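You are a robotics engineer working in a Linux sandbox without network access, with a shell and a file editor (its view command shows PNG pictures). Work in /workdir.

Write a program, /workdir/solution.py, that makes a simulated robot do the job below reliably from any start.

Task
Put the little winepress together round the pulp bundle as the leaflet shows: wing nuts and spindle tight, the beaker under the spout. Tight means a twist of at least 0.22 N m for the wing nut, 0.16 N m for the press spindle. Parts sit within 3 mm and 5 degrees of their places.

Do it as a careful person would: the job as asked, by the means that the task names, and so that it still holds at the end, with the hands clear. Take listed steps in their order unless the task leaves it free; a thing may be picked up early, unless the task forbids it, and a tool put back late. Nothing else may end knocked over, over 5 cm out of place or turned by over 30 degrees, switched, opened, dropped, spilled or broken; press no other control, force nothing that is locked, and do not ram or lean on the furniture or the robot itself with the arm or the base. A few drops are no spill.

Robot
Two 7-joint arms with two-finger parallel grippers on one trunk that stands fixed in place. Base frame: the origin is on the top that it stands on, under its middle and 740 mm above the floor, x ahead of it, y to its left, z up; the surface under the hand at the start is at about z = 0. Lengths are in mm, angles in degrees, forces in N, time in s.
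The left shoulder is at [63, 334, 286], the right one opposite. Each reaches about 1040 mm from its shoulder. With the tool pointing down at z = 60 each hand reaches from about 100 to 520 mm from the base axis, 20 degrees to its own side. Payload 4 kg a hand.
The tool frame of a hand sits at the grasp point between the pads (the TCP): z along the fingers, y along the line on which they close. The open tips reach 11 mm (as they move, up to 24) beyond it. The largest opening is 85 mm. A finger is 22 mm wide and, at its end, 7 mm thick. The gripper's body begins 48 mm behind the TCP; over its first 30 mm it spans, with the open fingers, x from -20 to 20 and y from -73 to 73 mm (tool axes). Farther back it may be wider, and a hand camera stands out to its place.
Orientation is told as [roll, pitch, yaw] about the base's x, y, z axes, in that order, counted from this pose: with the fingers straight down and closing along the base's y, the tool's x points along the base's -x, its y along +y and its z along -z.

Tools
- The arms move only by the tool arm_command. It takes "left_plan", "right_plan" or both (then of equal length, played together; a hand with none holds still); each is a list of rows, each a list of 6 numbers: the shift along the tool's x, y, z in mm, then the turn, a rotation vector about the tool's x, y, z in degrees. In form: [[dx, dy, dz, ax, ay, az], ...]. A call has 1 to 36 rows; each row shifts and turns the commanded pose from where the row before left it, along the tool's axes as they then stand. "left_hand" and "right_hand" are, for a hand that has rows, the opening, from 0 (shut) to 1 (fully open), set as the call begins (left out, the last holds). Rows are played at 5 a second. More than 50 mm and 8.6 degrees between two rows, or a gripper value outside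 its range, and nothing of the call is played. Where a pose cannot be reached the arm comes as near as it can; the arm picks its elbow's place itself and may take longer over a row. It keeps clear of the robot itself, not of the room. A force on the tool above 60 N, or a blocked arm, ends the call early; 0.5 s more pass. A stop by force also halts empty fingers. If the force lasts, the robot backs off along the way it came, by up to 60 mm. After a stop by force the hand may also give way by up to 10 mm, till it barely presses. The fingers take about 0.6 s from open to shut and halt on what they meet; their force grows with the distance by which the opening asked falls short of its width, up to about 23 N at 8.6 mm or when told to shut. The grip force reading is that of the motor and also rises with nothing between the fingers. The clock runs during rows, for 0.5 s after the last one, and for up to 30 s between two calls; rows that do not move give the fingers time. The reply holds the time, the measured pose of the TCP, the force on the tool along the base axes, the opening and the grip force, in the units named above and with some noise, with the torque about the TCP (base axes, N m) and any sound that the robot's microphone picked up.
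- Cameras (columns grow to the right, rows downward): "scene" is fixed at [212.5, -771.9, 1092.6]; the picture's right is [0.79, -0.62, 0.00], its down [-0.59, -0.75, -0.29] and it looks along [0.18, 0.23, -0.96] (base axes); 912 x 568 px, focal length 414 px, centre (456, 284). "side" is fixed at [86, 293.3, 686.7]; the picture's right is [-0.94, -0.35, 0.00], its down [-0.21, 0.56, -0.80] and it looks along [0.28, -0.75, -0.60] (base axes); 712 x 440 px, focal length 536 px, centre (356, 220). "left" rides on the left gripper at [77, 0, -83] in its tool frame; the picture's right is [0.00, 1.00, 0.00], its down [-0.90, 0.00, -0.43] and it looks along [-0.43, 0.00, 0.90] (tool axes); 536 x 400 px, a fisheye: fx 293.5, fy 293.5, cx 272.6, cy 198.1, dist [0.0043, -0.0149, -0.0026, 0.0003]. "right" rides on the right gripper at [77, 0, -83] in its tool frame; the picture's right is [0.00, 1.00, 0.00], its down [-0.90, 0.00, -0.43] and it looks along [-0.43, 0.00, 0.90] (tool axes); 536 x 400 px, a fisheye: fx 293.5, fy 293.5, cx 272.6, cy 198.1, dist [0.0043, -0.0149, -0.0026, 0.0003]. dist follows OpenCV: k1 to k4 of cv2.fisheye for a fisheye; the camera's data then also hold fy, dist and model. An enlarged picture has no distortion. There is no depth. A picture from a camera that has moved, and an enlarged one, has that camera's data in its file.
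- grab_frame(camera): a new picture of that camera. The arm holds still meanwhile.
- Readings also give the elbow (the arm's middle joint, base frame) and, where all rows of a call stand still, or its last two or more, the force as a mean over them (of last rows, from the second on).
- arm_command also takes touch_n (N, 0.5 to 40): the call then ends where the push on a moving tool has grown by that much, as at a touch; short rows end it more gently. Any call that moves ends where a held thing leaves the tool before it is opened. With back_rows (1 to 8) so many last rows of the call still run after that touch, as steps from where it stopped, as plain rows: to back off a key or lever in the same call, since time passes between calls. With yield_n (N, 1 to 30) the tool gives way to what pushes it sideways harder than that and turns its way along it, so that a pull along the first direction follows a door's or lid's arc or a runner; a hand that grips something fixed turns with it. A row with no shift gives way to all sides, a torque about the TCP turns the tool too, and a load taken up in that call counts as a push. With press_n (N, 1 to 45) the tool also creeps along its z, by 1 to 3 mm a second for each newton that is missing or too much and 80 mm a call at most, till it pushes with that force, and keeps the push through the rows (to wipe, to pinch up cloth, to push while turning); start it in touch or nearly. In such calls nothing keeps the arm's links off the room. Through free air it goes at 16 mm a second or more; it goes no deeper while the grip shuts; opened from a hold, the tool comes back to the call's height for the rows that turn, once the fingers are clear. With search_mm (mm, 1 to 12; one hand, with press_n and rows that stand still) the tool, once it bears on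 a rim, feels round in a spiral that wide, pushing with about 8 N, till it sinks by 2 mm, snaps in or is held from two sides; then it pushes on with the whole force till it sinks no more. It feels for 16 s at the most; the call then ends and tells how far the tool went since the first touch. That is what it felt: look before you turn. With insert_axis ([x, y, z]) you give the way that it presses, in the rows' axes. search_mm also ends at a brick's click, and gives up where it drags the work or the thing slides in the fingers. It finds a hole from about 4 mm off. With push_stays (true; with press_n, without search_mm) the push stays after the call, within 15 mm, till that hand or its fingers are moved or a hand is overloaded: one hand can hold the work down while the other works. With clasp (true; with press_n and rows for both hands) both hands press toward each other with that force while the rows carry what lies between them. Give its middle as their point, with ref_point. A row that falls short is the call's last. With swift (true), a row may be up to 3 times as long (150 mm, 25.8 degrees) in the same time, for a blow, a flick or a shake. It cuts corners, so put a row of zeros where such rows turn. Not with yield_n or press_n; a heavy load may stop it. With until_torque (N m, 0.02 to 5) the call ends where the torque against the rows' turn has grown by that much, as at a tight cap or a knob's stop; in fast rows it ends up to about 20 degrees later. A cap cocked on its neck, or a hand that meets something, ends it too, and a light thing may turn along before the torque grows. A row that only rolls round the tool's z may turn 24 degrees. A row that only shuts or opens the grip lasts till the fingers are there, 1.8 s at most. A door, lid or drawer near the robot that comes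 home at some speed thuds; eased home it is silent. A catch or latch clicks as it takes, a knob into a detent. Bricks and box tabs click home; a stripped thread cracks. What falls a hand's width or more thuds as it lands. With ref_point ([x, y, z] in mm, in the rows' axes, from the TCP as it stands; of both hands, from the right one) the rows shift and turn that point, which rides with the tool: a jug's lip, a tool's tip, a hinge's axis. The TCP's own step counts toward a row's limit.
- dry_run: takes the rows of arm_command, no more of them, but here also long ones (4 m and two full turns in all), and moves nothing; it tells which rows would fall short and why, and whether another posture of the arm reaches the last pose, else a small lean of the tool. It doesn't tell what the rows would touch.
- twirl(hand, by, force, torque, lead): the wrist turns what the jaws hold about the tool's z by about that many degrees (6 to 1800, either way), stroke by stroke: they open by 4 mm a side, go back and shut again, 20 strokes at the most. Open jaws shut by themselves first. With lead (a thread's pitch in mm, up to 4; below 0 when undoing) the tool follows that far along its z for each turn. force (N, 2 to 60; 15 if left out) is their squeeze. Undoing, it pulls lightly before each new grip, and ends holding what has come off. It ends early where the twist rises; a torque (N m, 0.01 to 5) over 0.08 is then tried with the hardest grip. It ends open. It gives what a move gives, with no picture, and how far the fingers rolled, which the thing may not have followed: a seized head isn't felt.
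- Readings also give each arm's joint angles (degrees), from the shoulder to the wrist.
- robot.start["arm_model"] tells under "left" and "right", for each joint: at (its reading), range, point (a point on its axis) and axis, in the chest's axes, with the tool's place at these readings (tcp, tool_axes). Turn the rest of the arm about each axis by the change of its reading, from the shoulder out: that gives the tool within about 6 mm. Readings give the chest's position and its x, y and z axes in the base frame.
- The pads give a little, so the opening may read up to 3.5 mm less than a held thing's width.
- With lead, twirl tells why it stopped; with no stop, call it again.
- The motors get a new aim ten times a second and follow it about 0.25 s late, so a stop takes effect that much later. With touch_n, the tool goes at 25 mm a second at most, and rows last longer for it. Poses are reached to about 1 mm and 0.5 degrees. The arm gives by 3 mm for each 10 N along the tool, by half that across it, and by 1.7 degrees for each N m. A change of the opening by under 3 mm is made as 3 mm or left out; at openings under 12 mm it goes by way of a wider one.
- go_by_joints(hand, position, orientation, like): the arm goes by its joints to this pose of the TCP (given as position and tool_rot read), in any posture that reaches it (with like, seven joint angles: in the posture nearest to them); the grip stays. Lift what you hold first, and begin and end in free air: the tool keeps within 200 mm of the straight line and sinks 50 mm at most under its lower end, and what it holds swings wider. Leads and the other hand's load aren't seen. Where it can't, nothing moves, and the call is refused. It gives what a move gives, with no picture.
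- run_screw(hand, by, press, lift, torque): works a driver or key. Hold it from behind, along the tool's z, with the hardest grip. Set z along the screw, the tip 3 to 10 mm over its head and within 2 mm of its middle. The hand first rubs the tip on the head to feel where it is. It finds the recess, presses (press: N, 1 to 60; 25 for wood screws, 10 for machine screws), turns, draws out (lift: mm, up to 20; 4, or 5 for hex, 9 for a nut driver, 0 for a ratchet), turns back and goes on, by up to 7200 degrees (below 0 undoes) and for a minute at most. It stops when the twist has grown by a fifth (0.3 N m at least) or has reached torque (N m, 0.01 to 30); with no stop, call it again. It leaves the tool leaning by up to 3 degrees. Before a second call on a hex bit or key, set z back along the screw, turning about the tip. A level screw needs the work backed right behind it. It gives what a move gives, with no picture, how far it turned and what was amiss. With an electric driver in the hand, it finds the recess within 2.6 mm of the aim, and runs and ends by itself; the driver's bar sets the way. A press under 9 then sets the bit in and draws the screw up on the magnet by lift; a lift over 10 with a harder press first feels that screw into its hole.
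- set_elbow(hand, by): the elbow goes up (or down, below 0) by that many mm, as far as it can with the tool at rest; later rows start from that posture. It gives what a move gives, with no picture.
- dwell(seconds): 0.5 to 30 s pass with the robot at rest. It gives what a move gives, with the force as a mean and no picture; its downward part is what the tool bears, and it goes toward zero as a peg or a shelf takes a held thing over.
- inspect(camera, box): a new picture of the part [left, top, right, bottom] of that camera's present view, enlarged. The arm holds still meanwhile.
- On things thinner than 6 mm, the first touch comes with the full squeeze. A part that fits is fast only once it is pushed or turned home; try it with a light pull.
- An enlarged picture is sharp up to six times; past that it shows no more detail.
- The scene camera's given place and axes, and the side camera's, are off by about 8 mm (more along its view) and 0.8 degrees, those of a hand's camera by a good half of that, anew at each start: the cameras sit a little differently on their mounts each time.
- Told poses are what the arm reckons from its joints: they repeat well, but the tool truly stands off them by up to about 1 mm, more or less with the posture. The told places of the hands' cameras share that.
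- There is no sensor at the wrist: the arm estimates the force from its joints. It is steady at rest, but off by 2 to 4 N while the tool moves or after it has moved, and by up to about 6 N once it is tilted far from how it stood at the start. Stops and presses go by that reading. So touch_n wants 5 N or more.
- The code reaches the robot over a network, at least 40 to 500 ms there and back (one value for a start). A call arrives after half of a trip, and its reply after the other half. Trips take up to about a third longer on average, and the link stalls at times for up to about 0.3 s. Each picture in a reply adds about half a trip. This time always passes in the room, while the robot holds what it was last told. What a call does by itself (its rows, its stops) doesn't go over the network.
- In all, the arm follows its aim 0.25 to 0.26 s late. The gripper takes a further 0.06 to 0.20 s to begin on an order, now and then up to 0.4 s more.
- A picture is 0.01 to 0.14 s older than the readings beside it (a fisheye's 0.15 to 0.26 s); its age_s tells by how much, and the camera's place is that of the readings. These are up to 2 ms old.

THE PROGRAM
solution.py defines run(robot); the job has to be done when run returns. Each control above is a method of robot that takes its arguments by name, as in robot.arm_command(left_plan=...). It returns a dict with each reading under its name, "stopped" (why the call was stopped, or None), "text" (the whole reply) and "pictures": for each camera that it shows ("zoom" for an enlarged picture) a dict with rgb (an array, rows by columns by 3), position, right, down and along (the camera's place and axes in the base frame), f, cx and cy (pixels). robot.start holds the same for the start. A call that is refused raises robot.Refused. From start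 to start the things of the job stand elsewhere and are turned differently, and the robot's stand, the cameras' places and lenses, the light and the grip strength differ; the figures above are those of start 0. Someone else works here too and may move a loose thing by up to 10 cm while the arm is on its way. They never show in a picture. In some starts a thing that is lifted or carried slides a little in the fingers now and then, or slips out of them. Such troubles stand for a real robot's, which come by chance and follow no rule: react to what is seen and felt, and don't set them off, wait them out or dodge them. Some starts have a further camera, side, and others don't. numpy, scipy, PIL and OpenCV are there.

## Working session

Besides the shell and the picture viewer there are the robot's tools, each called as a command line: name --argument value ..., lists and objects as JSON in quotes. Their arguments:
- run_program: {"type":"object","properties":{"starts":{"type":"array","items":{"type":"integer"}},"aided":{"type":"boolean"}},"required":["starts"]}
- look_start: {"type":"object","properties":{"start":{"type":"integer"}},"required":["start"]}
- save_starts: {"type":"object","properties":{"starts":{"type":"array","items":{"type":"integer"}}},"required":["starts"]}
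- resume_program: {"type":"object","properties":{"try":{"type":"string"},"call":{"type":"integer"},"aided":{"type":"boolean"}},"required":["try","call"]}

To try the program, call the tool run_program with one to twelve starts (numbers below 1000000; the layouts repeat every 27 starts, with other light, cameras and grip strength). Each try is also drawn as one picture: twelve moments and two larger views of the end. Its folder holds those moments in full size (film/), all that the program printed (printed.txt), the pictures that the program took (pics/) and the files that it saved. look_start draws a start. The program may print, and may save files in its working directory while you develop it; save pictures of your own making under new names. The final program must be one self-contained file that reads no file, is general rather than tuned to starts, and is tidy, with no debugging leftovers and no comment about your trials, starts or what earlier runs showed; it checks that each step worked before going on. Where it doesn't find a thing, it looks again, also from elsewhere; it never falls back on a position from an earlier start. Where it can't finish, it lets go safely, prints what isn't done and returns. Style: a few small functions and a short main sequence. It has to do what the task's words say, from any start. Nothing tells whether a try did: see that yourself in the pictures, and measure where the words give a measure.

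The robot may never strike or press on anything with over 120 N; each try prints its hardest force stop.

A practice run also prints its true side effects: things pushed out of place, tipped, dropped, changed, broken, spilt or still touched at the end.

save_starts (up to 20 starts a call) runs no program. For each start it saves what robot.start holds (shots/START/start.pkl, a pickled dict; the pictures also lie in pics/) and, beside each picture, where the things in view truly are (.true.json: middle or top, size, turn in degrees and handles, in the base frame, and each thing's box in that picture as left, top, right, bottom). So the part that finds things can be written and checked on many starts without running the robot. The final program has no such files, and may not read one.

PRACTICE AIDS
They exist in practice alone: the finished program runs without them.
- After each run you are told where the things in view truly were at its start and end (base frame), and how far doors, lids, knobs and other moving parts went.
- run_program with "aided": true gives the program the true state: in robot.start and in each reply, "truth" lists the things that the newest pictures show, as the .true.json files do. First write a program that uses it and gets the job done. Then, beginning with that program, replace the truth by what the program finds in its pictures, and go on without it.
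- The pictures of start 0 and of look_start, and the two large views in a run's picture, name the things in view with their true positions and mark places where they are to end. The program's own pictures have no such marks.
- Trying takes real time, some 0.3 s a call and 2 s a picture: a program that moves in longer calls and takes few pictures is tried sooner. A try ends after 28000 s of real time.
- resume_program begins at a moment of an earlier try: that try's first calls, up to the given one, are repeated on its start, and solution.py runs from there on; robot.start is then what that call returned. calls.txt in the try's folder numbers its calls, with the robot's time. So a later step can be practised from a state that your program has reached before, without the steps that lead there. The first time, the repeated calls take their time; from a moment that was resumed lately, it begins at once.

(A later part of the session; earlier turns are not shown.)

```bash
cd /workdir && cat src/50_bench.py src/55_grips.py
```

```text
# ---------------------------------------------------------------- looking and travelling

def lookouts(again):
    """High poses from which the hand camera sees the whole table; other ones for a second look."""
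    stand = pose(400, 0, 350, 270, 15) if again else pose(380, 0, 400, 90, 15)
    return [pose(*SHOULDER[:2], yaw=swing) @ stand @ DOWN for swing in range(-88 if again else -75, 76, 27)]


class Bench:
    """The hand, and what is known of the things on the table."""

    def __init__(self, robot):
        self.robot, self.hand = robot, Hand(robot)
        self.lens = robot.start['pictures']['right']
        View.mount, View.error = inv(self.hand.at) @ camera_pose(self.lens), np.eye(4)
        self.parts = []
        self.held = self.hold = self.pinched = None  # the part in the fingers, its pose there and their opening
        self.cleared = []  # where parts were taken from

    @property
    def base(self):
        return self.parts[0]

    def all(self, name):
        return [part for part in self.parts if part.kind.name == name]

    def things(self, *but):
        return [(TRUNK, np.eye(4))] + [(part.kind.shape, part.X) for part in self.parts if part not in but]

    def near(self, X, reach, *but):
        """The things that may hide something at X."""
        return [(shape, Y) for shape, Y in self.things(*but)[1:]
                if norm(placed(Y, shape.skin)[:, :2] - X[:2, 3], axis=1).min() < reach]

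    def look(self, points=None):
        """A new picture: enlarged round the points, if they take up a small part of it."""
        size = np.array(self.lens['rgb'].shape[1::-1])
        uv = to_pixels(self.lens, placed(inv(self.hand.at @ View.mount), points)) if points is not None else [0 * size, size]
        low, high = np.clip([np.min(uv, 0) - 20, np.max(uv, 0) + 20], 0, size)
        half = max(50, *(high - low) / 2)
        if half > 180:
            reply = self.robot.grab_frame(camera='right')
        else:
            middle = np.clip((low + high) / 2, half, size - half)
            reply = self.robot.inspect(camera='right', box=[int(n) for n in (*middle - half, *middle + half)])
        load = [(self.held.kind.shape, self.hold)] if self.held and points is None else []
        return View(next(iter(reply['pictures'].values())), self.hand.width, load)

    def travel(self, goal, width=None):
        """Take the hand and what it holds to goal, clear of all things."""
        hand, room = self.hand, Room(self.things(self.held))
        points = np.vstack([gripper(round(w)).skin for w in (hand.width, width or hand.width)]
                           + ([placed(self.hold, self.held.kind.shape.skin)] if self.held else []))
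        for attempt in range(2):
            cost, path = min(((room.cost(path, points), path) for path in routes(hand.aim, goal)), key=lambda way: way[0])
            log('  travel', show(goal @ DOWN), 'cost', cost, len(path), 'top', path[:, 2, 3].max().round())  #dev
            if cost < np.inf and hand.can_follow(path):
                stopped = hand.play([*path[1:], goal], width)
                if stopped:
                    raise Failed(stopped)
                if norm(gap(hand.at, goal)) < 4:
                    return
            if not attempt:
                self.unfold(goal)
        raise Failed('the arm has no way there')

    def check_grip(self):
        """Make sure that the held part is still between the fingers."""
        if self.hand.width < self.pinched * 0.3:
            part, self.held = self.held, None
            part.X = self.hand.at @ self.hold
            raise Failed(f'the {part.kind.name} has slipped out')

    def let_go(self, width):
        """Open the fingers to that width and draw them up."""
        if self.held:
            self.held.X, self.held = self.hand.at @ self.hold, None
        self.hand.grip(min(width, 85))
        self.hand.move(raised(self.hand.aim, HOVER), 20)

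    def unfold(self, goal):
        """Rise, and take an easy posture high above goal."""
        self.hand.move(raised(self.hand.aim, max(0, 380 - self.hand.aim[2, 3])))
        self.hand.go_by_joints(from_polar(overhead(to_polar(goal), 400, 0)))

    def park_left(self):
        """Take the left arm out of the way."""
        x, y, z = self.robot.start['left_position']
        corners = [T @ DOWN for T in (pose(x, y, z), pose(460, y, 420), pose(380, 330, 450, 30), pose(150, 680, 450, 100))]
        path = np.concatenate([corners[:1]] + [line(A, B) for A, B in zip(corners, corners[1:])])
        self.robot.arm_command(left_plan=gap(path[:-1], path[1:]).tolist())

    def overview(self, again=False):
        """Wide pictures of the whole table."""
        views = []
        for T in lookouts(again)[::1 if bearing(self.hand.aim[:3, 3] - SHOULDER) < 0 else -1]:
            self.travel(T, None if self.held else 85)
            views.append(self.look())
        return views

    def find(self, name, chart):
        """The pose at which a chart best shows a further part of that kind, or None."""
        kind, found = KINDS[name], [(0.06, None)]
        guesses = chart.matches(kind, Room(self.things()), 4)
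        if name == 'spindle':
            guesses += [block.X @ place for block in self.all('block') for place in IN_BLOCK]
        for X in guesses:
            others, points = self.near(X, 150), placed(X, kind.shape.skin[::5])
            views = sorted(chart.views, key=lambda view: norm(view.camera[:3, 3] - X[:3, 3]) / 500
                           - view.shows(points, others).mean())
            if name == 'base':
                X, quality = fit(PRESS, X, views[:1], (6, 6, 5, 0.7, 0.7, 3))
            else:
                X, quality = kind.fit(X, views[:3], others, 3)
            if all(norm(kind.centre(part.X) - kind.centre(X)) > 18 for part in self.all(name)):
                found.append((quality * chart.likeness(kind, X), X))
                log('  candidate', name, show(X), round(quality, 2), round(found[-1][0], 2))  #dev
        self.found = found  #dev
        return max(found, key=lambda match: match[0])[1]

    def discover(self, names, views):
        """Find a further part of each of those kinds; what the views do not show is looked for from elsewhere."""
        chart = Chart(views, self.things())
        for name in names:
            X = self.find(name, chart)
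            if X is None:
                X = self.find(name, Chart(self.overview(again=True), self.things()))
            if X is None:
                raise Failed(f'the {name} is not to be seen')
            log('found', name, show(X))  #dev
            yield X

    def survey(self):
        """Find the press, the parts and what is in the way, and calibrate the camera."""
        self.park_left()
        self.hand.go_by_joints(lookouts(False)[1])
        views = self.overview()
        for names in (('base', 'leaflet'),
                      ('rack', 'block', 'beam', 'hoop', 'follower', 'bundle', 'beaker', 'spindle', 'nut', 'nut')):
            for name, X in zip(names, self.discover(names, views)):
                self.parts.append(Part(KINDS[name], X))
            if 'base' in names:
                self.calibrate(self.base)
        self.parts += [Part(KINDS['stave'], self.all('rack')[0].X @ pocket) for pocket in POCKETS]

    def search(self, part):
        """Find a part that is not where it was thought to be. What is fitted to the base goes with it."""
        log('SEARCH', part.kind.name)  #dev
        views, known = self.overview(), self.parts
        group = [other for other in known if other is part or part is self.base and other.done]
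        self.parts = [other for other in known if other not in group and other is not self.held]
        try:
            shift = next(self.discover([part.kind.name], views)) @ inv(part.X)
        finally:
            self.parts = known
        for other in group:
            other.X = shift @ other.X

    def locate(self, part, view, reach=4, slack=None):
        """Put the pose of a part right by a close view; returns whether it is there."""
        X, quality = part.kind.fit(part.X, [view], self.near(part.X, 150, part), reach, slack)
        log('locate', part.kind.name, round(quality, 2), show(X), 'moved', gap(part.X, X)); keep(view, part.kind.shape, X, self.near(part.X, 150, part))  #dev
        if quality > part.kind.match:
            part.X = X
        return quality > part.kind.match

    def check_hold(self, view):
        """Put right how the held part sits in the fingers; returns whether it shows there."""
        kind, pivot = self.held.kind, view.tool @ pose(z=15)
        X, quality = view.tool @ self.hold, 0
        for slide, swing, skew in ((2.5, 3, 1), (6, 8, 1), (5, 18, 9)):
            if skew == 1 or quality < 1.3 * kind.match:
                spread = slide, 0.7, slide, skew, swing, skew
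                X, quality = max((X, quality), fit(kind.shape, view.tool @ self.hold, [view], spread, (), pivot),
                                 key=lambda match: match[1])
        log('hold', kind.name, round(quality, 2), 'moved', gap(pivot, X @ inv(view.tool @ self.hold) @ pivot)); keep(view, kind.shape, X, ())  #dev
        if quality > kind.match:
            self.hold = inv(view.tool) @ X
        return quality > kind.match

    def check_press(self, view, *loose):
        """Put right where the press stands, with all that is fitted to it; returns whether it is there."""
        base, fitted = self.base, [part for part in self.parts if part.done and part not in loose]
        group = Group([(part.kind.shape, inv(base.X) @ part.X) for part in fitted])
        others = [(part.kind.shape, part.X) for part in loose]
        others += [(self.held.kind.shape, view.tool @ self.hold)] if self.held else []
        X, quality = fit(group, base.X, [view], (1.5, 1.5, 0, 0, 0, 0.3), others)
        if quality < 0.3:
            X, quality = max((X, quality), fit(group, base.X, [view], (6, 6, 0, 0, 0, 2), others),
                             key=lambda match: match[1])
        log('press', round(quality, 2), 'moved', gap(base.X, X)); keep(view, group, X, others)  #dev
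        if quality > base.kind.match:
            shift = X @ inv(base.X)
            for part in fitted:
                part.X = shift @ part.X
        return quality > base.kind.match

    def calibrate(self, base):
        """Look at the press from several sides, to learn its place and how the camera sits."""
        views, swing = [], bearing(base.X[:3, 3] - SHOULDER)
        for yaw, height in ((35, 330), (95, 190), (155, 330), (215, 190), (275, 330)):
            T = pose(*base.X[:2, 3], height, swing + yaw) @ pose(-30, 0, 0, 0, 10) @ DOWN
            if strain(T) < 1.5:
                self.travel(T)
                views.append(self.look(placed(base.X, np.vstack([circle(95, 70), circle(30, 4, 0, -116)]))))
        fingers = finger_faces(self.hand.grip(20))
        close_up = self.look(placed(self.hand.at, fingers.marks[:, :3]))
        base.X, base.done = calibrate(views, base.X, close_up, fingers), True


# ---------------------------------------------------------------- choosing grips

CLEARANCE, RELEASE = 20, 12  # by so much the fingers open wider than a part, to take it and to let it go
HOVER = 55  # the hand looks at a part from this far above its grip


def grips(kind, pinches, X):
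    """The tool poses from which a part at X can be pinched, each with the width to expect."""
    slender = np.ptp(kind.shape.skin, axis=0).argmax() == 2
    for frame, width, depth, most in pinches:
        C = X @ frame
        for side, lean in product((1, -1) if abs(C[2, 1]) < 0.45 else (), range(-most, most + 1, 5)):
            level = pose(*C[:3, 3], bearing(side * C[:3, 1]) - 90)
            x, angle = -0.15 * lean, np.radians(lean)
            z = finger_reach(width) - (depth - (11 - abs(x)) * abs(np.sin(angle))) / np.cos(angle)
            T = level @ pose(pitch=lean) @ DOWN @ pose(-x, 0, -z)
            sight = (C - T @ View.mount)[:3, 3]
            if not slender or abs(sight @ X[:3, 2]) < 0.95 * norm(sight):  # seen end on, its tilt would not show
                yield T, width


def effort(T, room, width, opening, rise):
    """How awkward it is to work at tool poses T and to rise from there; infinite where it can't be done."""
    cost = strain(T) + 0.5 * strain(raised(T, rise)) + ((180 - tilt(T)) / 45) ** 2
    cost[tilt(T) < 112] = np.inf
    points, fine = np.vstack([gripper(round(w)).skin for w in (width, width + opening)]), np.isfinite(cost)
    tips, body = points[points[:, 2] > -12], points[points[:, 2] <= -12]
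    barred = room.hits(raised(T[fine], 8), tips) | room.hits(raised(T[fine], -3), body)
    cost[fine] += np.where(barred, np.inf, room.hits(T[fine], body[body[:, 2] < -45], wide=True))
    return cost


def best_grip(kind, pinches, X, goals, rise, room, start):
    """The easiest grip on a part at X that lets it be put at one of the goals: cost, tool pose and width."""
    options, best = list(grips(kind, pinches, X)), (np.inf, None, None)
    for width in dict.fromkeys(width for _, width in options):
        T = np.array([T for T, w in options if w == width])
        cost = effort(T, room, width, CLEARANCE, HOVER) + norm(gap(start, T)[:, 3:], axis=1) / 300
        for i in np.argsort(cost):
            if cost[i] < best[0]:
                total = cost[i] + end_costs(T[i], goals @ inv(X) @ T[i], room, width, rise).min()
                best = min(best, (total, T[i], width), key=lambda option: option[0])
        if best[0] < np.inf:
            break
    return best


def end_costs(T, ends, room, width, rise):
    return effort(ends, room, width, RELEASE, rise) + abs(joints(ends)[6] - joints(T)[6]) / 300
```

```bash
cd /workdir && cat src/60_work.py src/dev.py; cat an.py lg.sh
```

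```text
# ---------------------------------------------------------------- picking and placing

FREE_SPOTS = [placed(pose(*SHOULDER[:2], yaw=swing), np.array([[r, 0, 0]]))[0]
              for r in (400, 330, 470) for swing in (-45, -70, -20, 20, 45, 70)]


def spun(X, by):
    return np.array([X @ pose(yaw=yaw) for yaw in range(0, 360, by)])


class Job:
    """The poses in which a part may end, and the way in: down by rise, beside them by aside.

    They ride with the press unless they are on_table. The part may be let go from drop above them,
    or where it stops within depth of them, and has to sit no more than within to their side.
    """

    def __init__(self, seats, rise, depth, within=3, aside=0, drop=0, on_table=False):
        self.seats, self.rise, self.depth, self.within = np.array(seats), rise, depth, within
        self.aside, self.drop, self.on_table = aside, drop, on_table

    def goals(self, bench):
        return self.seats if self.on_table else bench.base.X @ self.seats


def stops(bench, part, room):
    """Where a part can be set down to be gripped anew: first upright, then as it rests by itself."""
    def on_table(rest):
        spots = [kind.centre(part.X)] + [X[:3, 3] for name, X in bench.cleared if name in ('hoop', 'follower', 'beam')]
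        poses = [pose(*spot[:2], 0, yaw) @ rest for spot in spots + FREE_SPOTS for yaw in range(0, 360, 30)]
        return Job([X for X in poses if not room.hits(raised(X, 16), kind.shape.skin, wide=True)][:48],
                   25, 8, drop=3, on_table=True)

    kind = part.kind
    if kind.name == 'stave':
        pockets = [X for name, origin in bench.cleared if name == 'stave' for X in spun(origin, 180)]
        yield Job([X for X in pockets if not room.hits(raised(X, 35), kind.shape.skin)], 35, 10, on_table=True)
    elif kind.name == 'spindle':
        yield Job(spun(bench.all('block')[0].X @ IN_BLOCK[0], 30), 45, 14, on_table=True)
    else:
        yield on_table(pose())
    yield on_table(next(kind.stances()))


def plan(bench, part, job):
    """The next leg of a job, with the grip for it: the job itself, or a stop at which to grip anew."""
    kind, room, leg = part.kind, Room(bench.things(part)), job

    def grip_for(X):
        pinches = kind.pinches + kind.weak * (leg is not job)
        return best_grip(kind, pinches, X, raised(leg.goals(bench), leg.drop), leg.rise, room, bench.hand.aim)

    cost, T, width = grip_for(part.X)
    for stop in stops(bench, part, room) if T is None else ():
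        costs = np.array([grip_for(X)[0] for X in stop.seats])
        if np.isfinite(costs).any():
            leg, stop.seats = stop, stop.seats[costs < costs.min() + 0.7]
            cost, T, width = grip_for(part.X)
        if T is not None:
            break
    log('grip', kind.name, 'direct' if leg is job else 'stop', round(cost, 2), None if T is None else show(T @ DOWN), width)  #dev
    if T is None:
        raise Failed(f'the {kind.name} lies where it cannot be gripped')
    return leg, T, width


def pick(bench, part, job):
    """Take hold of a part and lift it. Returns the leg of the job that this grip is good for."""
    hand, seen = bench.hand, False
    for _ in range(5):
        leg, T, width = plan(bench, part, job)
        if seen and norm(gap(hand.aim, raised(T, HOVER))) < 20:
            break
        bench.travel(raised(T, HOVER), 85)
        seen = bench.locate(part, bench.look(part.skin))
        if not seen:
            bench.search(part)
    else:
        raise Failed(f'the {part.kind.name} does not show clearly')
    hand.move(hand.toward(raised(T, HOVER)), wait=2, width=min(85, width + CLEARANCE))
    hand.move(raised(hand.aim, -HOVER), 10, touch_n=10)
    if hand.at[2, 3] < T[2, 3] + 5 and abs(hand.grip(0) - width) < 5:
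        bench.held, bench.hold, bench.pinched = part, inv(hand.at) @ part.X, hand.width
        if part.origin is None:
            part.origin = part.X
            bench.cleared.append((part.kind.name, part.X))
        low = raised(hand.aim, 20)
        hand.play([*line(hand.aim, low, 5), *line(low, raised(low, max(30, np.ptp(part.skin[:, 2]) - 8)), 20)])
        return leg
    bench.let_go(width + CLEARANCE)
    raise Failed(f'the fingers missed the {part.kind.name}')


def lower(hand, end, job, outward):
    """Bring the hand down to end, feeling for the way in if need be. Returns whether it has got there."""
    T = hand.toward(end)
    hand.move(outward @ raised(T, job.rise), wait=1)
    corners = [hand.aim] + [outward @ raised(T, 4), raised(T, 4)] * bool(job.aside) + [raised(T, -5 - job.drop)]
    hand.play(np.concatenate([line(A, B, 10) for A, B in zip(corners, corners[1:])]), touch_n=8)
    log('put', 'short by', gap(end, hand.at), round(hand.at[2, 3] - end[2, 3], 1))  #dev
    if hand.at[2, 3] > end[2, 3] + job.depth and not job.aside:
        hand.feel()
        log('put', 'short by', gap(end, hand.at), round(hand.at[2, 3] - end[2, 3], 1))  #dev
    if hand.at[2, 3] < end[2, 3] + job.depth and norm((hand.at - end)[:2, 3]) < 8:
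        return True
    beside = outward @ raised(T, hand.aim[2, 3] - T[2, 3] + 2)
    hand.play([*line(hand.aim, beside, 10), *line(beside, outward @ raised(T, job.rise), 20)])
    return False


def put(bench, job):
    """Lower the held part onto the easiest of a job's seats and let go. Returns the number of that seat."""
    hand, part, skin = bench.hand, bench.held, bench.held.kind.shape.skin
    bench.check_grip()
    ends = raised(job.goals(bench), job.drop) @ inv(bench.hold)
    choice = end_costs(hand.aim, ends, Room(bench.things(part)), bench.pinched, job.rise).argmin()
    outward = pose(*-job.aside * bench.base.X[:3, 1])
    bench.travel(outward @ raised(ends[choice], job.rise))
    for _ in range(2):
        bench.check_grip()
        view = bench.look(np.vstack([placed(hand.at @ bench.hold, skin), placed(job.goals(bench)[choice], skin)]))
        if not (bench.check_hold(view) or job.on_table):
            raise Failed(f'the {part.kind.name} has slid in the fingers')
        if not (job.on_table or bench.check_press(view)):
            bench.search(bench.base)
            raise Failed('the press does not show where it stood')
        goal = job.goals(bench)[choice]
        if lower(hand, raised(goal, job.drop) @ inv(bench.hold), job, outward):
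            bench.let_go(bench.pinched + RELEASE)
            part.X = goal
            return choice
    raise Failed(f'the {part.kind.name} does not go into its place')


def set_aside(bench):
    """Put the held part down, back where it came from if that can be done."""
    hand, part = bench.hand, bench.held
    room = Room(bench.things(part))
    for stop in (Job([part.origin], 35, 10, drop=2, on_table=True), *stops(bench, part, room)):
        with suppress(Failed):
            if bench.held and len(stop.seats):
                put(bench, stop)
    if bench.held:
        hand.move(raised(hand.aim, 20 - hand.aim[2, 3]), 20, touch_n=6)
        bench.let_go(bench.pinched + RELEASE)


def sits(bench, part, seat, within, reach=2):
    """Whether a part is seen upright on its seat on the press, no more than within to the side."""
    bench.hand.grip(85)
    view = bench.look(np.vstack([part.skin, placed(bench.base.X, circle(70, 70))]))
    if not bench.locate(part, view, reach, 1.5):
        return False
    bench.check_press(view, part)
    shift = part.kind.centre(part.X) - part.kind.centre(bench.base.X @ seat)
    log('offset', part.kind.name, shift, round(tilt(part.X), 1))  #dev
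    return norm(shift[:2]) < within and abs(shift[2]) < 4 and tilt(part.X) < 5


def install(bench, part, job):
    """Bring a part to one of the seats of a job and see that it sits there."""
    trouble, within = Failed(f'the {part.kind.name} cannot be brought upright'), job.within
    for _ in range(8):
        try:
            leg = pick(bench, part, job)
            choice = put(bench, leg)
            if leg is job:
                if sits(bench, part, job.seats[choice], within):
                    part.done, part.seat = True, job.seats[choice]
                    return
                within = min(3, within + 0.5)
                raise Failed(f'the {part.kind.name} sits badly')
        except Failed as error:
            log('TROUBLE', error)  #dev
            trouble = error
            if bench.held:
                set_aside(bench)
    raise trouble


def fit_all(bench, name, seats, every, **way):
    """Put each part of a kind on a seat of its own, turned by any multiple of every."""
    for part in sorted(bench.all(name), key=lambda part: norm(part.X[:2, 3] - SHOULDER[:2])):
        taken = [inv(bench.base.X) @ other.X for other in bench.all(name) if other.done]
        free = [seat for seat in seats if all(norm((seat - X)[:2, 3]) > 15 for X in taken)]
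        install(bench, part, Job(np.concatenate([spun(seat, every) for seat in free]), **way))
        state(bench, name + str(len(taken)))  #dev


# ---------------------------------------------------------------- tightening

TIGHT = 0.4  # N m; more than is asked, since the twist is read only roughly


def straddle(bench, part, tips, hub, wide):
    """Bring the open fingers down beside the hub of a nut or the spindle, their tips at that height."""
    def over_hub():
        return spun(pose(*part.X[:2, 3], tips + finger_reach(hub), bearing(part.X[:3, 0])), 180) @ DOWN

    hand = bench.hand
    bench.travel(raised(min(over_hub(), key=lambda T: abs(joints(T)[6] - 15)), HOVER), 85)
    if not bench.locate(part, bench.look(part.skin), 3, 1):
        raise Failed(f'the {part.kind.name} does not show on the press')
    T = min(over_hub(), key=lambda T: norm(gap(hand.aim, T)))
    hand.move(hand.toward(raised(T, HOVER)), wait=2, width=wide)
    if hand.move(raised(hand.aim, -HOVER), 10, touch_n=10) and hand.at[2, 3] > T[2, 3] + 3:
        bench.let_go(wide)
        raise Failed(f'the fingers do not get round the {part.kind.name}')


def screw_down(hand, hub, wide, pitch, travel):
    """Turn what is between the fingers, half a turn at a time. Returns whether it has come tight."""
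    idle, height = [hand.twist], hand.aim[2, 3]
    for stroke in range(22):
        if abs(hand.grip(0) - hub) > 5:
            return False
        turn, nearly = joints(hand.aim)[6] + 90, (stroke + 2.5) * pitch / 2 > travel
        stopped = hand.roll(turn, 7 if nearly else 12, pitch * turn / 360, until_torque=0.35)
        log('stroke', stroke, round(turn), hand.twist, bool(stopped))  #dev
        for _ in range(14 if stopped else 0):
            hand.roll(3.5, 2)
            log('prove', round(hand.twist - np.median(idle), 2), hand.width)  #dev
            if hand.twist - np.median(idle) > TIGHT:
                return True
        back = 180 if joints(hand.aim)[6] < -30 else 0
        hand.roll(-back, 18, hand.aim[2, 3] - height, wait=3, width=wide)
        idle.append(hand.twist)
    return False


def tighten(bench, name, tips, hub, pitch, travel):
    """Screw each part of a kind down by travel, until it is tight, and see that it has gone down."""
    for part in bench.all(name):
        wide, seat = 2 * part.kind.shape.skin[:, 0].max() + 14, inv(bench.base.X) @ part.X
        seat = pose(*seat[:2, 3], part.seat[2, 3] - travel)
        for _ in range(3):
            straddle(bench, part, tips, hub, wide)
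            tight = screw_down(bench.hand, hub, wide, pitch, travel)
            part.X = pose(*(bench.base.X @ seat)[:3, 3], bearing(bench.hand.at[:3, 0]) + 25 * tight)
            bench.let_go(wide)
            if sits(bench, part, seat, 4, reach=4) and tight:
                break
        else:
            raise Failed(f'the {name} does not come tight')
        state(bench, 'tight' + name + str(bench.all(name).index(part)))  #dev


# ---------------------------------------------------------------- the job

def withdraw(bench):
    """Put down what the hand still holds, and take the hand clear."""
    if bench.held:
        set_aside(bench)
    with suppress(Failed):
        bench.travel(min(lookouts(False), key=lambda T: norm(gap(bench.hand.aim, T))), 85)


STEPS = (
    ('finding the parts', Bench.survey),
    ('bundle', partial(fit_all, name='bundle', seats=[pose(z=78.5)], every=15, rise=50, depth=10, within=1.5)),
    ('staves', partial(fit_all, name='stave', seats=SLOTS, every=180, rise=105, depth=12)),
    ('hoop', partial(fit_all, name='hoop', seats=[pose(z=136)], every=15, rise=38, depth=4, within=2, drop=6.5)),
    ('follower', partial(fit_all, name='follower', seats=[pose(z=114)], every=15, rise=60, depth=12, within=2.5)),
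    ('crossbeam', partial(fit_all, name='beam', seats=[pose(z=172)], every=180, rise=45, depth=12)),
    ('wing nuts', partial(fit_all, name='nut', seats=STUDS, every=15, rise=25, depth=2.5)),
    ('tightening the wing nuts', partial(tighten, name='nut', tips=193, hub=18.5, pitch=1.25, travel=7.5)),
    ('spindle', partial(fit_all, name='spindle', seats=[pose(z=169)], every=15, rise=45, depth=10)),
    ('tightening the spindle', partial(tighten, name='spindle', tips=203, hub=21, pitch=1.75, travel=10.5)),
    ('beaker', partial(fit_all, name='beaker', seats=[pose(0, -116, 4)], every=15, rise=70, depth=6, within=2.2, aside=28)),
)


def run(robot):
    _LOG[0] = None; _KEEP.clear()  #dev
    bench = Bench(robot)
    for number, (_, action) in enumerate(STEPS):
        try:
            action(bench)
            if number == 0: state(bench, 'survey')  #dev
        except (Failed, robot.Refused) as error:
            log('GAVE UP', error)  #dev
            print(f'Stopped: {error}. Not done:', ', '.join(name for name, _ in STEPS[number:]))
            break
    else:
        print('The winepress is together.')
    withdraw(bench)
import pickle, time, os  #dev
np.set_printoptions(precision=1, suppress=True, linewidth=220)  #dev
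_LOG = [None]; _KEEP = []  #dev
def log(*a):  #dev
    if _LOG[0] is None: _LOG[0] = open('log.txt', 'w')  #dev
    print(*a, file=_LOG[0], flush=True)  #dev
def show(X): return np.round([*X[:3, 3], *Rotation.from_matrix(X[:3, :3]).as_euler('xyz', degrees=True)], 1)  #dev
def trace(h, n, o):  #dev
    l = h.reply; extra = [x for x in l['text'].split('\n') if not x.startswith(('time', 'left_', 'right_', 'chest', 'right joints', 'left joints'))]  #dev
    log('   t', l['time'], n, o or '', show(h.at @ DOWN), 'err', gap(h.aim, h.at), 'F', l['right_force'], 'Tz', l['right_torque'][2], 'w', l['right_grip_width'], 'J', [round(j) for j in l['right_joint angles']], ' | '.join(extra)[:160])  #dev
def keep(view, shape, X, others):  #dev
    im = view.lens['rgb'][:, :, ::-1].copy()  #dev
    for u in view.pixels(X, view.edges(shape, X, others)[0]): cv2.circle(im, tuple(int(round(c * 16)) for c in u), 10, (0, 255, 0), -1, cv2.LINE_AA, 4)  #dev
    _KEEP.append(1); cv2.imwrite(f'fit{len(_KEEP):03d}.jpg', im); log('     -> fit%03d' % len(_KEEP))  #dev
def state(b, tag):  #dev
    pickle.dump(([(p.kind.name, p.X, p.done, p.origin, p.seat) for p in b.parts], View.error, View.mount, b.cleared), open(f'state_{tag}.pkl', 'wb')); log('STATE', tag, 't', b.hand.reply['time'])  #dev
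# an.py runprefix [starts]: anomalies only
import sys,re,glob
def nums(s): return [float(x) for x in re.findall(r'-?\d+\.?\d*',s)]
for d in sorted(glob.glob(f'runs/{sys.argv[1]}_start*')):
    if sys.argv[2:] and d.split('start')[1] not in sys.argv[2:]: continue
    out=[];cur=[];odd=False;t=0;T0=0
    for l in open(d+'/log.txt'):
        l=re.sub(r'\s+',' ',l).replace('[ ','[').strip(); w=l.split(' ')
        if w[0]=='t':
            t=float(w[1])
            m=re.search(r'(sound|heard|thud|crack|click|blocked|above 60|60 N|left the tool|leaves)[^|]*',l)
            if m: cur.append('{%s}'%m[0][:50]); odd=True
        elif w[0]=='locate': cur.append('L'+w[2])
        elif w[0]=='grip' and w[2]=='stop' and (not cur or cur[-1][0]!='L'): cur.append('stop')
        elif w[0]=='hold':
            v=nums(l.split('moved')[1]); cur.append('H'+w[2])
            if max(map(abs,v))>3.5: cur.append(str(v).replace(',','')); odd=True
        elif w[0]=='press':
            v=nums(l.split('moved')[1])
            if max(map(abs,v))>2.2 or float(w[1])<.26: cur.append('P%s%s'%(w[1],[v[0],v[1],v[5]])); odd=True
        elif w[0]=='put': cur.append('put'+w[-1])
        elif w[0]=='FEEL': cur.append('FEEL('+l.split('): ')[1][:22]+')' if '): ' in l else 'FEEL()'); odd=True
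        elif w[0]=='offset': cur.append('off'+''.join(l.split(w[1])[1]))
        elif w[0] in('TROUBLE','GAVE'): cur.append('<%s@%d>'%(' '.join(w[1:])[:60],t)); odd=True
        elif w[0]=='SEARCH': cur.append('SEARCH'); odd=True
        elif w[0]=='found' and out: cur.append('found'+str([round(x) for x in nums(l)]).replace(',',''))
        elif w[0]=='stroke': 
            if cur and cur[-1].startswith('str'): cur.pop()
            cur.append('str'+w[1])
        elif w[0]=='prove':
            if cur and cur[-1].startswith('pr'): cur.pop()
            cur.append('pr'+w[1])
        elif w[0]=='STATE':
            if w[1]=='survey': out.append('')
            elif odd or w[1][:4] in ('hoop','bund'): out.append(f'{w[1]}@{t:.0f}: '+' '.join(cur)[:600])
            cur=[];odd=False
    if cur: out.append('END: '+' '.join(cur)[:700])
    print(d[5:],'\n  '.join(out))
#!/bin/bash
# lg.sh run [from] : compact log
f=runs/$1/log.txt
sed -n "/${2:-STATE survey}/,\$p" $f | grep -v '^   t \|travel\|candidate\|-> fit' | sed 's/ \+/ /g; s/\[ /[/g' | awk '/^grip/{printf "\n%s %s %s|", $2,$3,$4; next} /^locate/{printf " L%s",$3; next} /^holds/{printf " (%s %s)",$2,$3; next} /^hold /{printf " H%s",$3; for(i=5;i<=NF;i++) printf " %s",$i; next} /^press/{printf " P%s",$2; next} /^put/{printf " put %s",$NF; next} /^FEEL/{printf " FEEL{%s}", substr($0,6,230); next} /^offset/{printf " off"; for(i=3;i<=NF;i++) printf " %s",$i; next} {printf " <%s>", substr($0,1,110)}'; echo
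```

```bash
cd /workdir && python3 an.py 026 39 43 45 50; ls runs/026_start39 | head -30; cat runs/026_start39/printed.txt | head -50
```

```text
026_start39 
  bundle0@126: L0.3 H0.31 [6.1 0.5 -0.6 -0.5 -10.8 0.5] put6.2 L0.27 off [-3.9 -2.9 0.4] 0.3 <the bundle sits badly@104> L0.25 H0.27 put0.2 L0.26 off [0.9 -0.7 1.1] 0.5
  stave1@187: L0.39 H0.54 [0.9 1.2 5.6 1.1 -0.0 0.7] put0.6 L0.48 off [0.2 -0.2 -0.1] 0.4
  stave5@308: L0.56 H0.53 [0.7 1.1 9.3 0.3 -3.5 0.3] put-4.6 L0.45 off [-1.2 -0.2 -0. ] 2.1
  hoop0@429: L0.6 H0.49 put-6.0 L0.59 off [0.8 -0.5 -0.1] 0.2
  beam0@508: L0.72 H0.56 put28.0 FEEL() put-2.1 L0.61 off [0.4 1.3 -0.8] 0.2
  nut0@643: stop L0.38 <the fingers missed the nut@532> stop L0.02 SEARCH found[158 -642 10 94 -20 90] stop L0.4 <the fingers missed the nut@579> stop L0.06 SEARCH found[135 -630 -2 -1 1 167] L0.45 H0.42 put5.8 FEEL(it sank and bears agai) put1.0 L0.44 off [-0.2 0. 0.4] 0.9
  nut1@763: stop L0.48 H0.44 put-2.1 stop L0.4 <the fingers missed the nut@692> stop L0.15 SEARCH found[185 -913 -1 -1 0 63] L0.45 H0.39 put7.0 FEEL(it sank and bears agai) put2.2 L0.4 off [1.8 -0.6 2.1] 1.5
  tightnut1@1068: L0.42 str12 pr0.48 L0.43 P0.47[1.0, 2.6, -0.1] off [0.9 -0.6 2.8] 0.7
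  beaker0@1342: L0.43 <the arm has no way there@1298> H0.37 put-2.3 L0.46 H0.4 put0.0 L0.53 off [0.2 -1.4 -0.1] 0.7
026_start43 
  bundle0@209: L0.33 H0.3 [8.7 -0.1 1.9 1.4 -18.6 0.2] put10.2 FEEL(it sank and bears agai) put2.3 L0.2 off [4.2 -8.3 -0.2] 2.6 <the bundle sits badly@107> L0.26 H0.3 [8.7 -1.0 1.7 -0.5 -16.9 0.0] put9.8 L0.25 off [1.5 -1.5 -0.8] 0.7 <the bundle sits badly@129> L0.27 H0.28 [8.8 -1.0 1.9 -0.4 -17.6 0.2] put10.5 FEEL() put5.2 L0.25 off [3.6 1.2 -0.9] 1.1 <the bundle sits badly@168> L0.27 H0.27 put-3.3 L0.29 off [3.1 -2.4 1.6] 2.0 <the bundle sits badly@188> L0.3 H0.28 put-0.3 L0.28 off [0.4 1. 0.1] 0.6
  stave0@256: L0.59 H0.52 put15.7 FEEL() put-4.1 L0.5 off [-0.6 -0.1 0.1] 0.1
  stave6@451: L0.57 H0.54 put18.4 FEEL() put-3.3 L0.52 off [-0.3 -0.1 0.3] 0.3
  hoop0@543: L0.58 H0.48 put-2.7 L0.58 off [0.9 0.2 -0.3] 0.1
  beam0@606: L0.66 H0.58 put29.0 FEEL(it sank and bears agai) put-1.4 L0.58 off [0.4 -1. -0.5] 0.3
  tightnut1@1061: L0.46 str12 pr0.46 L0.4 P0.47[-1.0, 2.5, 0.3] off [-1. -0.3 1.9] 0.8
  beaker0@1270: L0.48 H0.42 [-3.8 -1.3 2.7 -0.5 -0.9 0.5] P0.38[3.9, 2.1, 0.1] put0.8 L0.48 off [1. -0.1 0.1] 0.8
026_start45 
  bundle0@98: L0.33 H0.34 put0.7 L0.34 off [0.5 -1.2 0.5] 1.3
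  stave6@301: L0.62 H0.61 [-3.9 0.5 4.6 0.0 2.9 -0.7] put-2.7 L0.5 off [0.1 -0.6 0.2] 0.3
  hoop0@381: L0.62 H0.59 put-6.0 L0.63 off [0.7 0.1 0.6] 0.4
  nut1@544: stop L0.44 H0.51 put0.1 L0.52 H0.4 put6.1 FEEL(it sank and bears agai) put1.7 L0.48 off [1.9 -1.8 3.1] 0.4
  END: L0.48 L0.52 L0.47 L0.53 L0.47 <the beaker does not show clearly@1051> L0.53 L0.47 L0.52 L0.5 L0.52 <the beaker does not show clearly@1066> L0.47 L0.53 L0.49 L0.53 L0.49 <the beaker does not show clearly@1081> L0.49 H0.47 put0.4 L0.46 off [-2.3 -1.7 -0.2] 0.8 <the beaker sits badly@1105> stop <the beaker lies where it cannot be gripped@1105> stop <the beaker lies where it cannot be gripped@1105> stop <the beaker lies where it cannot be gripped@1105> stop <the beaker lies where it cannot be gripped@1105> <UP the beaker lies where it cannot be gripped@1105>
026_start50 
  bundle0@121: L0.28 H0.28 [2.2 -0.0 3.8 0.1 -5.0 -0.2] put0.3 L0.29 off [-0. -6.1 0.2] 1.3 <the bundle sits badly@100> L0.28 H0.26 put0.5 L0.3 off [0.8 -0.2 0.8] 1.2
  stave1@198: L0.46 H0.5 put15.8 FEEL() put-0.6 L0.5 off [0.6 0.9 2. ] 0.1
  stave8@428: L0.61 H0.46 [4.4 0.1 -5.4 -0.2 -6.2 0.3] put24.0 FEEL() put21.2 H0.52 [-3.9 0.1 3.0 -0.3 5.9 0.4] put0.7 L0.52 P0.24[-0.0, -0.3, -0.5] off [1. 1. 0.6] 2.3
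  hoop0@453: L0.55 H0.55 put-2.7 L0.58 off [-0.7 0.2 0.5] 0.2
  beam0@511: L0.7 H0.54 put29.0 FEEL(it sank and bears agai) put-1.1 L0.6 off [-0.3 1.8 -1. ] 0.5
  END: stop <the arm has no way there@519> stop <the arm has no way there@521> stop <the arm has no way there@524> stop <the arm has no way there@527> stop <the arm has no way there@529> stop <the arm has no way there@532> stop <the arm has no way there@535> stop <the arm has no way there@538> <UP the arm has no way there@538>
calls.txt
film
film.png
fit001.jpg
fit002.jpg
fit003.jpg
fit004.jpg
fit005.jpg
fit006.jpg
fit007.jpg
fit008.jpg
fit009.jpg
fit010.jpg
fit011.jpg
fit012.jpg
fit013.jpg
fit014.jpg
fit015.jpg
fit016.jpg
fit017.jpg
fit018.jpg
fit019.jpg
fit020.jpg
fit021.jpg
fit022.jpg
fit023.jpg
fit024.jpg
fit025.jpg
fit026.jpg
fit027.jpg
The winepress is together.
```

```bash
cd /workdir; ls; ls runs | tail -50
```

```text
all_truth.txt
an.py
build.py
dv.py
ed.py
fits.py
g1.py
g2.py
g3.py
g4.py
geo.py
ld.py
lg.sh
lib0.py
lib1.py
mk.py
mont.py
my
pics
runs
shots
solution.py
src
st.py
start0
t1.py
tb.py
tc.py
tcol.py
td.py
te.py
tf.py
th.py
th2.py
th3.py
tj.py
tk.py
tp.py
ts.py
tsp.py
tsp2.py
tt.py
tv.py
x1.py
x2.py
x3.py
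x4.py
x5.py
006_start19
006_start26
006_start3
006_start8
007_start0
008_start0
009_start0
010_start0
011_start0
012_start0
013_start0
014_start12
015_start27
015_start28
015_start29
015_start30
015_start31
015_start32
015_start33
015_start34
015_start35
015_start36
015_start37
015_start38
016_start27
017_start27
018_start27
019_start27
020_start27
020_start28
021_start28
022_start27
023_start28
024_start39
024_start40
024_start41
024_start46
025_start46
026_start39
026_start40
026_start41
026_start42
026_start43
026_start44
026_start45
026_start46
026_start47
026_start48
026_start49
026_start50
```

```bash
cd /workdir && ls runs/026_start39 | grep -v '^fit'; ls runs/026_start39/pics | head; ls runs/026_start39/pics | wc -l; ls runs/026_start39/film; head -5 runs/026_start39/calls.txt; head -30 all_truth.txt
```

```text
calls.txt
film
film.png
log.txt
pics
printed.txt
solution.py
state_beaker0.pkl
state_beam0.pkl
state_bundle0.pkl
state_follower0.pkl
state_hoop0.pkl
state_nut0.pkl
state_nut1.pkl
state_spindle0.pkl
state_stave0.pkl
state_stave1.pkl
state_stave2.pkl
state_stave3.pkl
state_stave4.pkl
state_stave5.pkl
state_stave6.pkl
state_stave7.pkl
state_stave8.pkl
state_survey.pkl
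state_tightnut0.pkl
state_tightnut1.pkl
state_tightspindle0.pkl
000_left.json
000_left.png
000_right.json
000_right.png
000_scene.json
000_scene.png
000_side.json
000_side.png
007_right.json
007_right.png
212
00_0s.png
01_41s.png
02_97s.png
03_162s.png
04_229s.png
05_322s.png
06_451s.png
07_628s.png
08_826s.png
09_1024s.png
10_1196s.png
11_1351s.png
1 5.2 s arm_command
2 8.0 s go_by_joints
3 8.4 s dry_run
4 10.3 s arm_command
5 10.5 s grab_frame
--- 0 ['scene', 'right', 'left', 'side'] [535.9, -90.3, 285.9] [381.0, -497.5, 354.5] [0.0, 0.1, 285.7] [ 212.5 -771.9 1092.6]
  staves 9 [242, -218, 52] -98.0 [34.0, 9.0, 94.0]
   crossbeam [555.0, -824.0, 9.0] [282.0, 34.0, 18.0] -169.0 0 [0.0, 18.0] 
   juice beaker [159.0, -390.0, 19.0] [50.0, 48.0, 38.0] -33.0 0 [0.0, 38.0] 
   steel hoop [440.0, -134.0, 10.0] [143.0, 143.0, 19.0] -72.0 0 [0.0, 19.0] 
   tied pulp bundle [165.0, -692.0, 33.0] [101.0, 101.0, 55.0] 40.0 0 [6.0, 61.0] 
   winepress base [409.0, -510.0, 101.0] [278.0, 242.0, 202.0] -87.0 0 [0.0, 202.0] 
   wing nut [245.0, -508.0, 10.0] [46.0, 19.0, 23.0] -59.0 90 [0.0, 19.0] 
   wooden follower [246.0, -850.0, 22.0] [106.0, 106.0, 44.0] -82.0 0 [0.0, 45.0] 
--- 1 ['scene', 'right', 'left', 'side'] [456.2, -60.2, 390.7] [411.4, -473.9, 349.7] [-0.1, 0.1, 286.0] [ 171.9 -730.5 1527.3]
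  staves 9 [259, -229, 52] -107.0 [34.0, 9.0, 94.0]
   crossbeam [652.0, -713.0, 9.0] [282.0, 34.0, 18.0] 141.0 0 [0.0, 18.0] 
   juice beaker [133.0, -447.0, 19.0] [50.0, 48.0, 38.0] -38.0 0 [0.0, 38.0] 
   steel hoop [435.0, -245.0, 10.0] [143.0, 143.0, 19.0] -90.0 0 [0.0, 19.0] 
   tied pulp bundle [345.0, -763.0, 34.0] [101.0, 101.0, 55.0] -99.0 0 [6.0, 61.0] 
   winepress base [377.0, -517.0, 101.0] [278.0, 242.0, 202.0] -89.0 0 [0.0, 202.0] 
   wing nut [192.0, -591.0, 10.0] [46.0, 19.0, 23.0] -36.0 90 [0.0, 19.0] 
   wooden follower [80.0, -817.0, 22.0] [106.0, 106.0, 44.0] -103.0 0 [0.0, 45.0] 
--- 2 ['scene', 'right', 'left', 'side'] [369.9, -71.0, 357.9] [455.6, -512.5, 362.9] [-0.0, -0.1, 285.8] [  53.2 -265.9 1490.6]
  staves 9 [217, -231, 52] -123.0 [34.0, 9.0, 94.0]
   crossbeam [445.0, -825.0, 9.0] [282.0, 34.0, 18.0] -90.0 0 [0.0, 18.0] 
   juice beaker [177.0, -491.0, 19.0] [50.0, 48.0, 38.0] -62.0 0 [0.0, 38.0] 
   steel hoop [452.0, -207.0, 10.0] [143.0, 143.0, 19.0] -82.0 0 [0.0, 19.0] 
   tied pulp bundle [325.0, -754.0, 34.0] [101.0, 101.0, 55.0] -85.0 0 [6.0, 61.0] 
   winepress base [365.0, -503.0, 101.0] [278.0, 242.0, 202.0] -95.0 0 [0.0, 202.0] 
   wing nut [206.0, -711.0, 10.0] [46.0, 19.0, 23.0] 136.0 90 [0.0, 19.0] 
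   wooden follower [155.0, -909.0, 22.0] [106.0, 106.0, 44.0] -158.0 0 [0.0, 45.0] 
--- 3 ['scene', 'right', 'left', 'side'] [458.0, -48.6, 391.5] [360.6, -513.0, 376.2] [-0.0, 0.2, 285.8] [ -56.9 -419.4 1141.8]
  staves 9 [186, -39, 52] -73.0 [34.0, 9.0, 94.0]
   crossbeam [572.0, -519.0, 9.0] [282.0, 34.0, 18.0] 174.0 0 [0.0, 18.0] 
```

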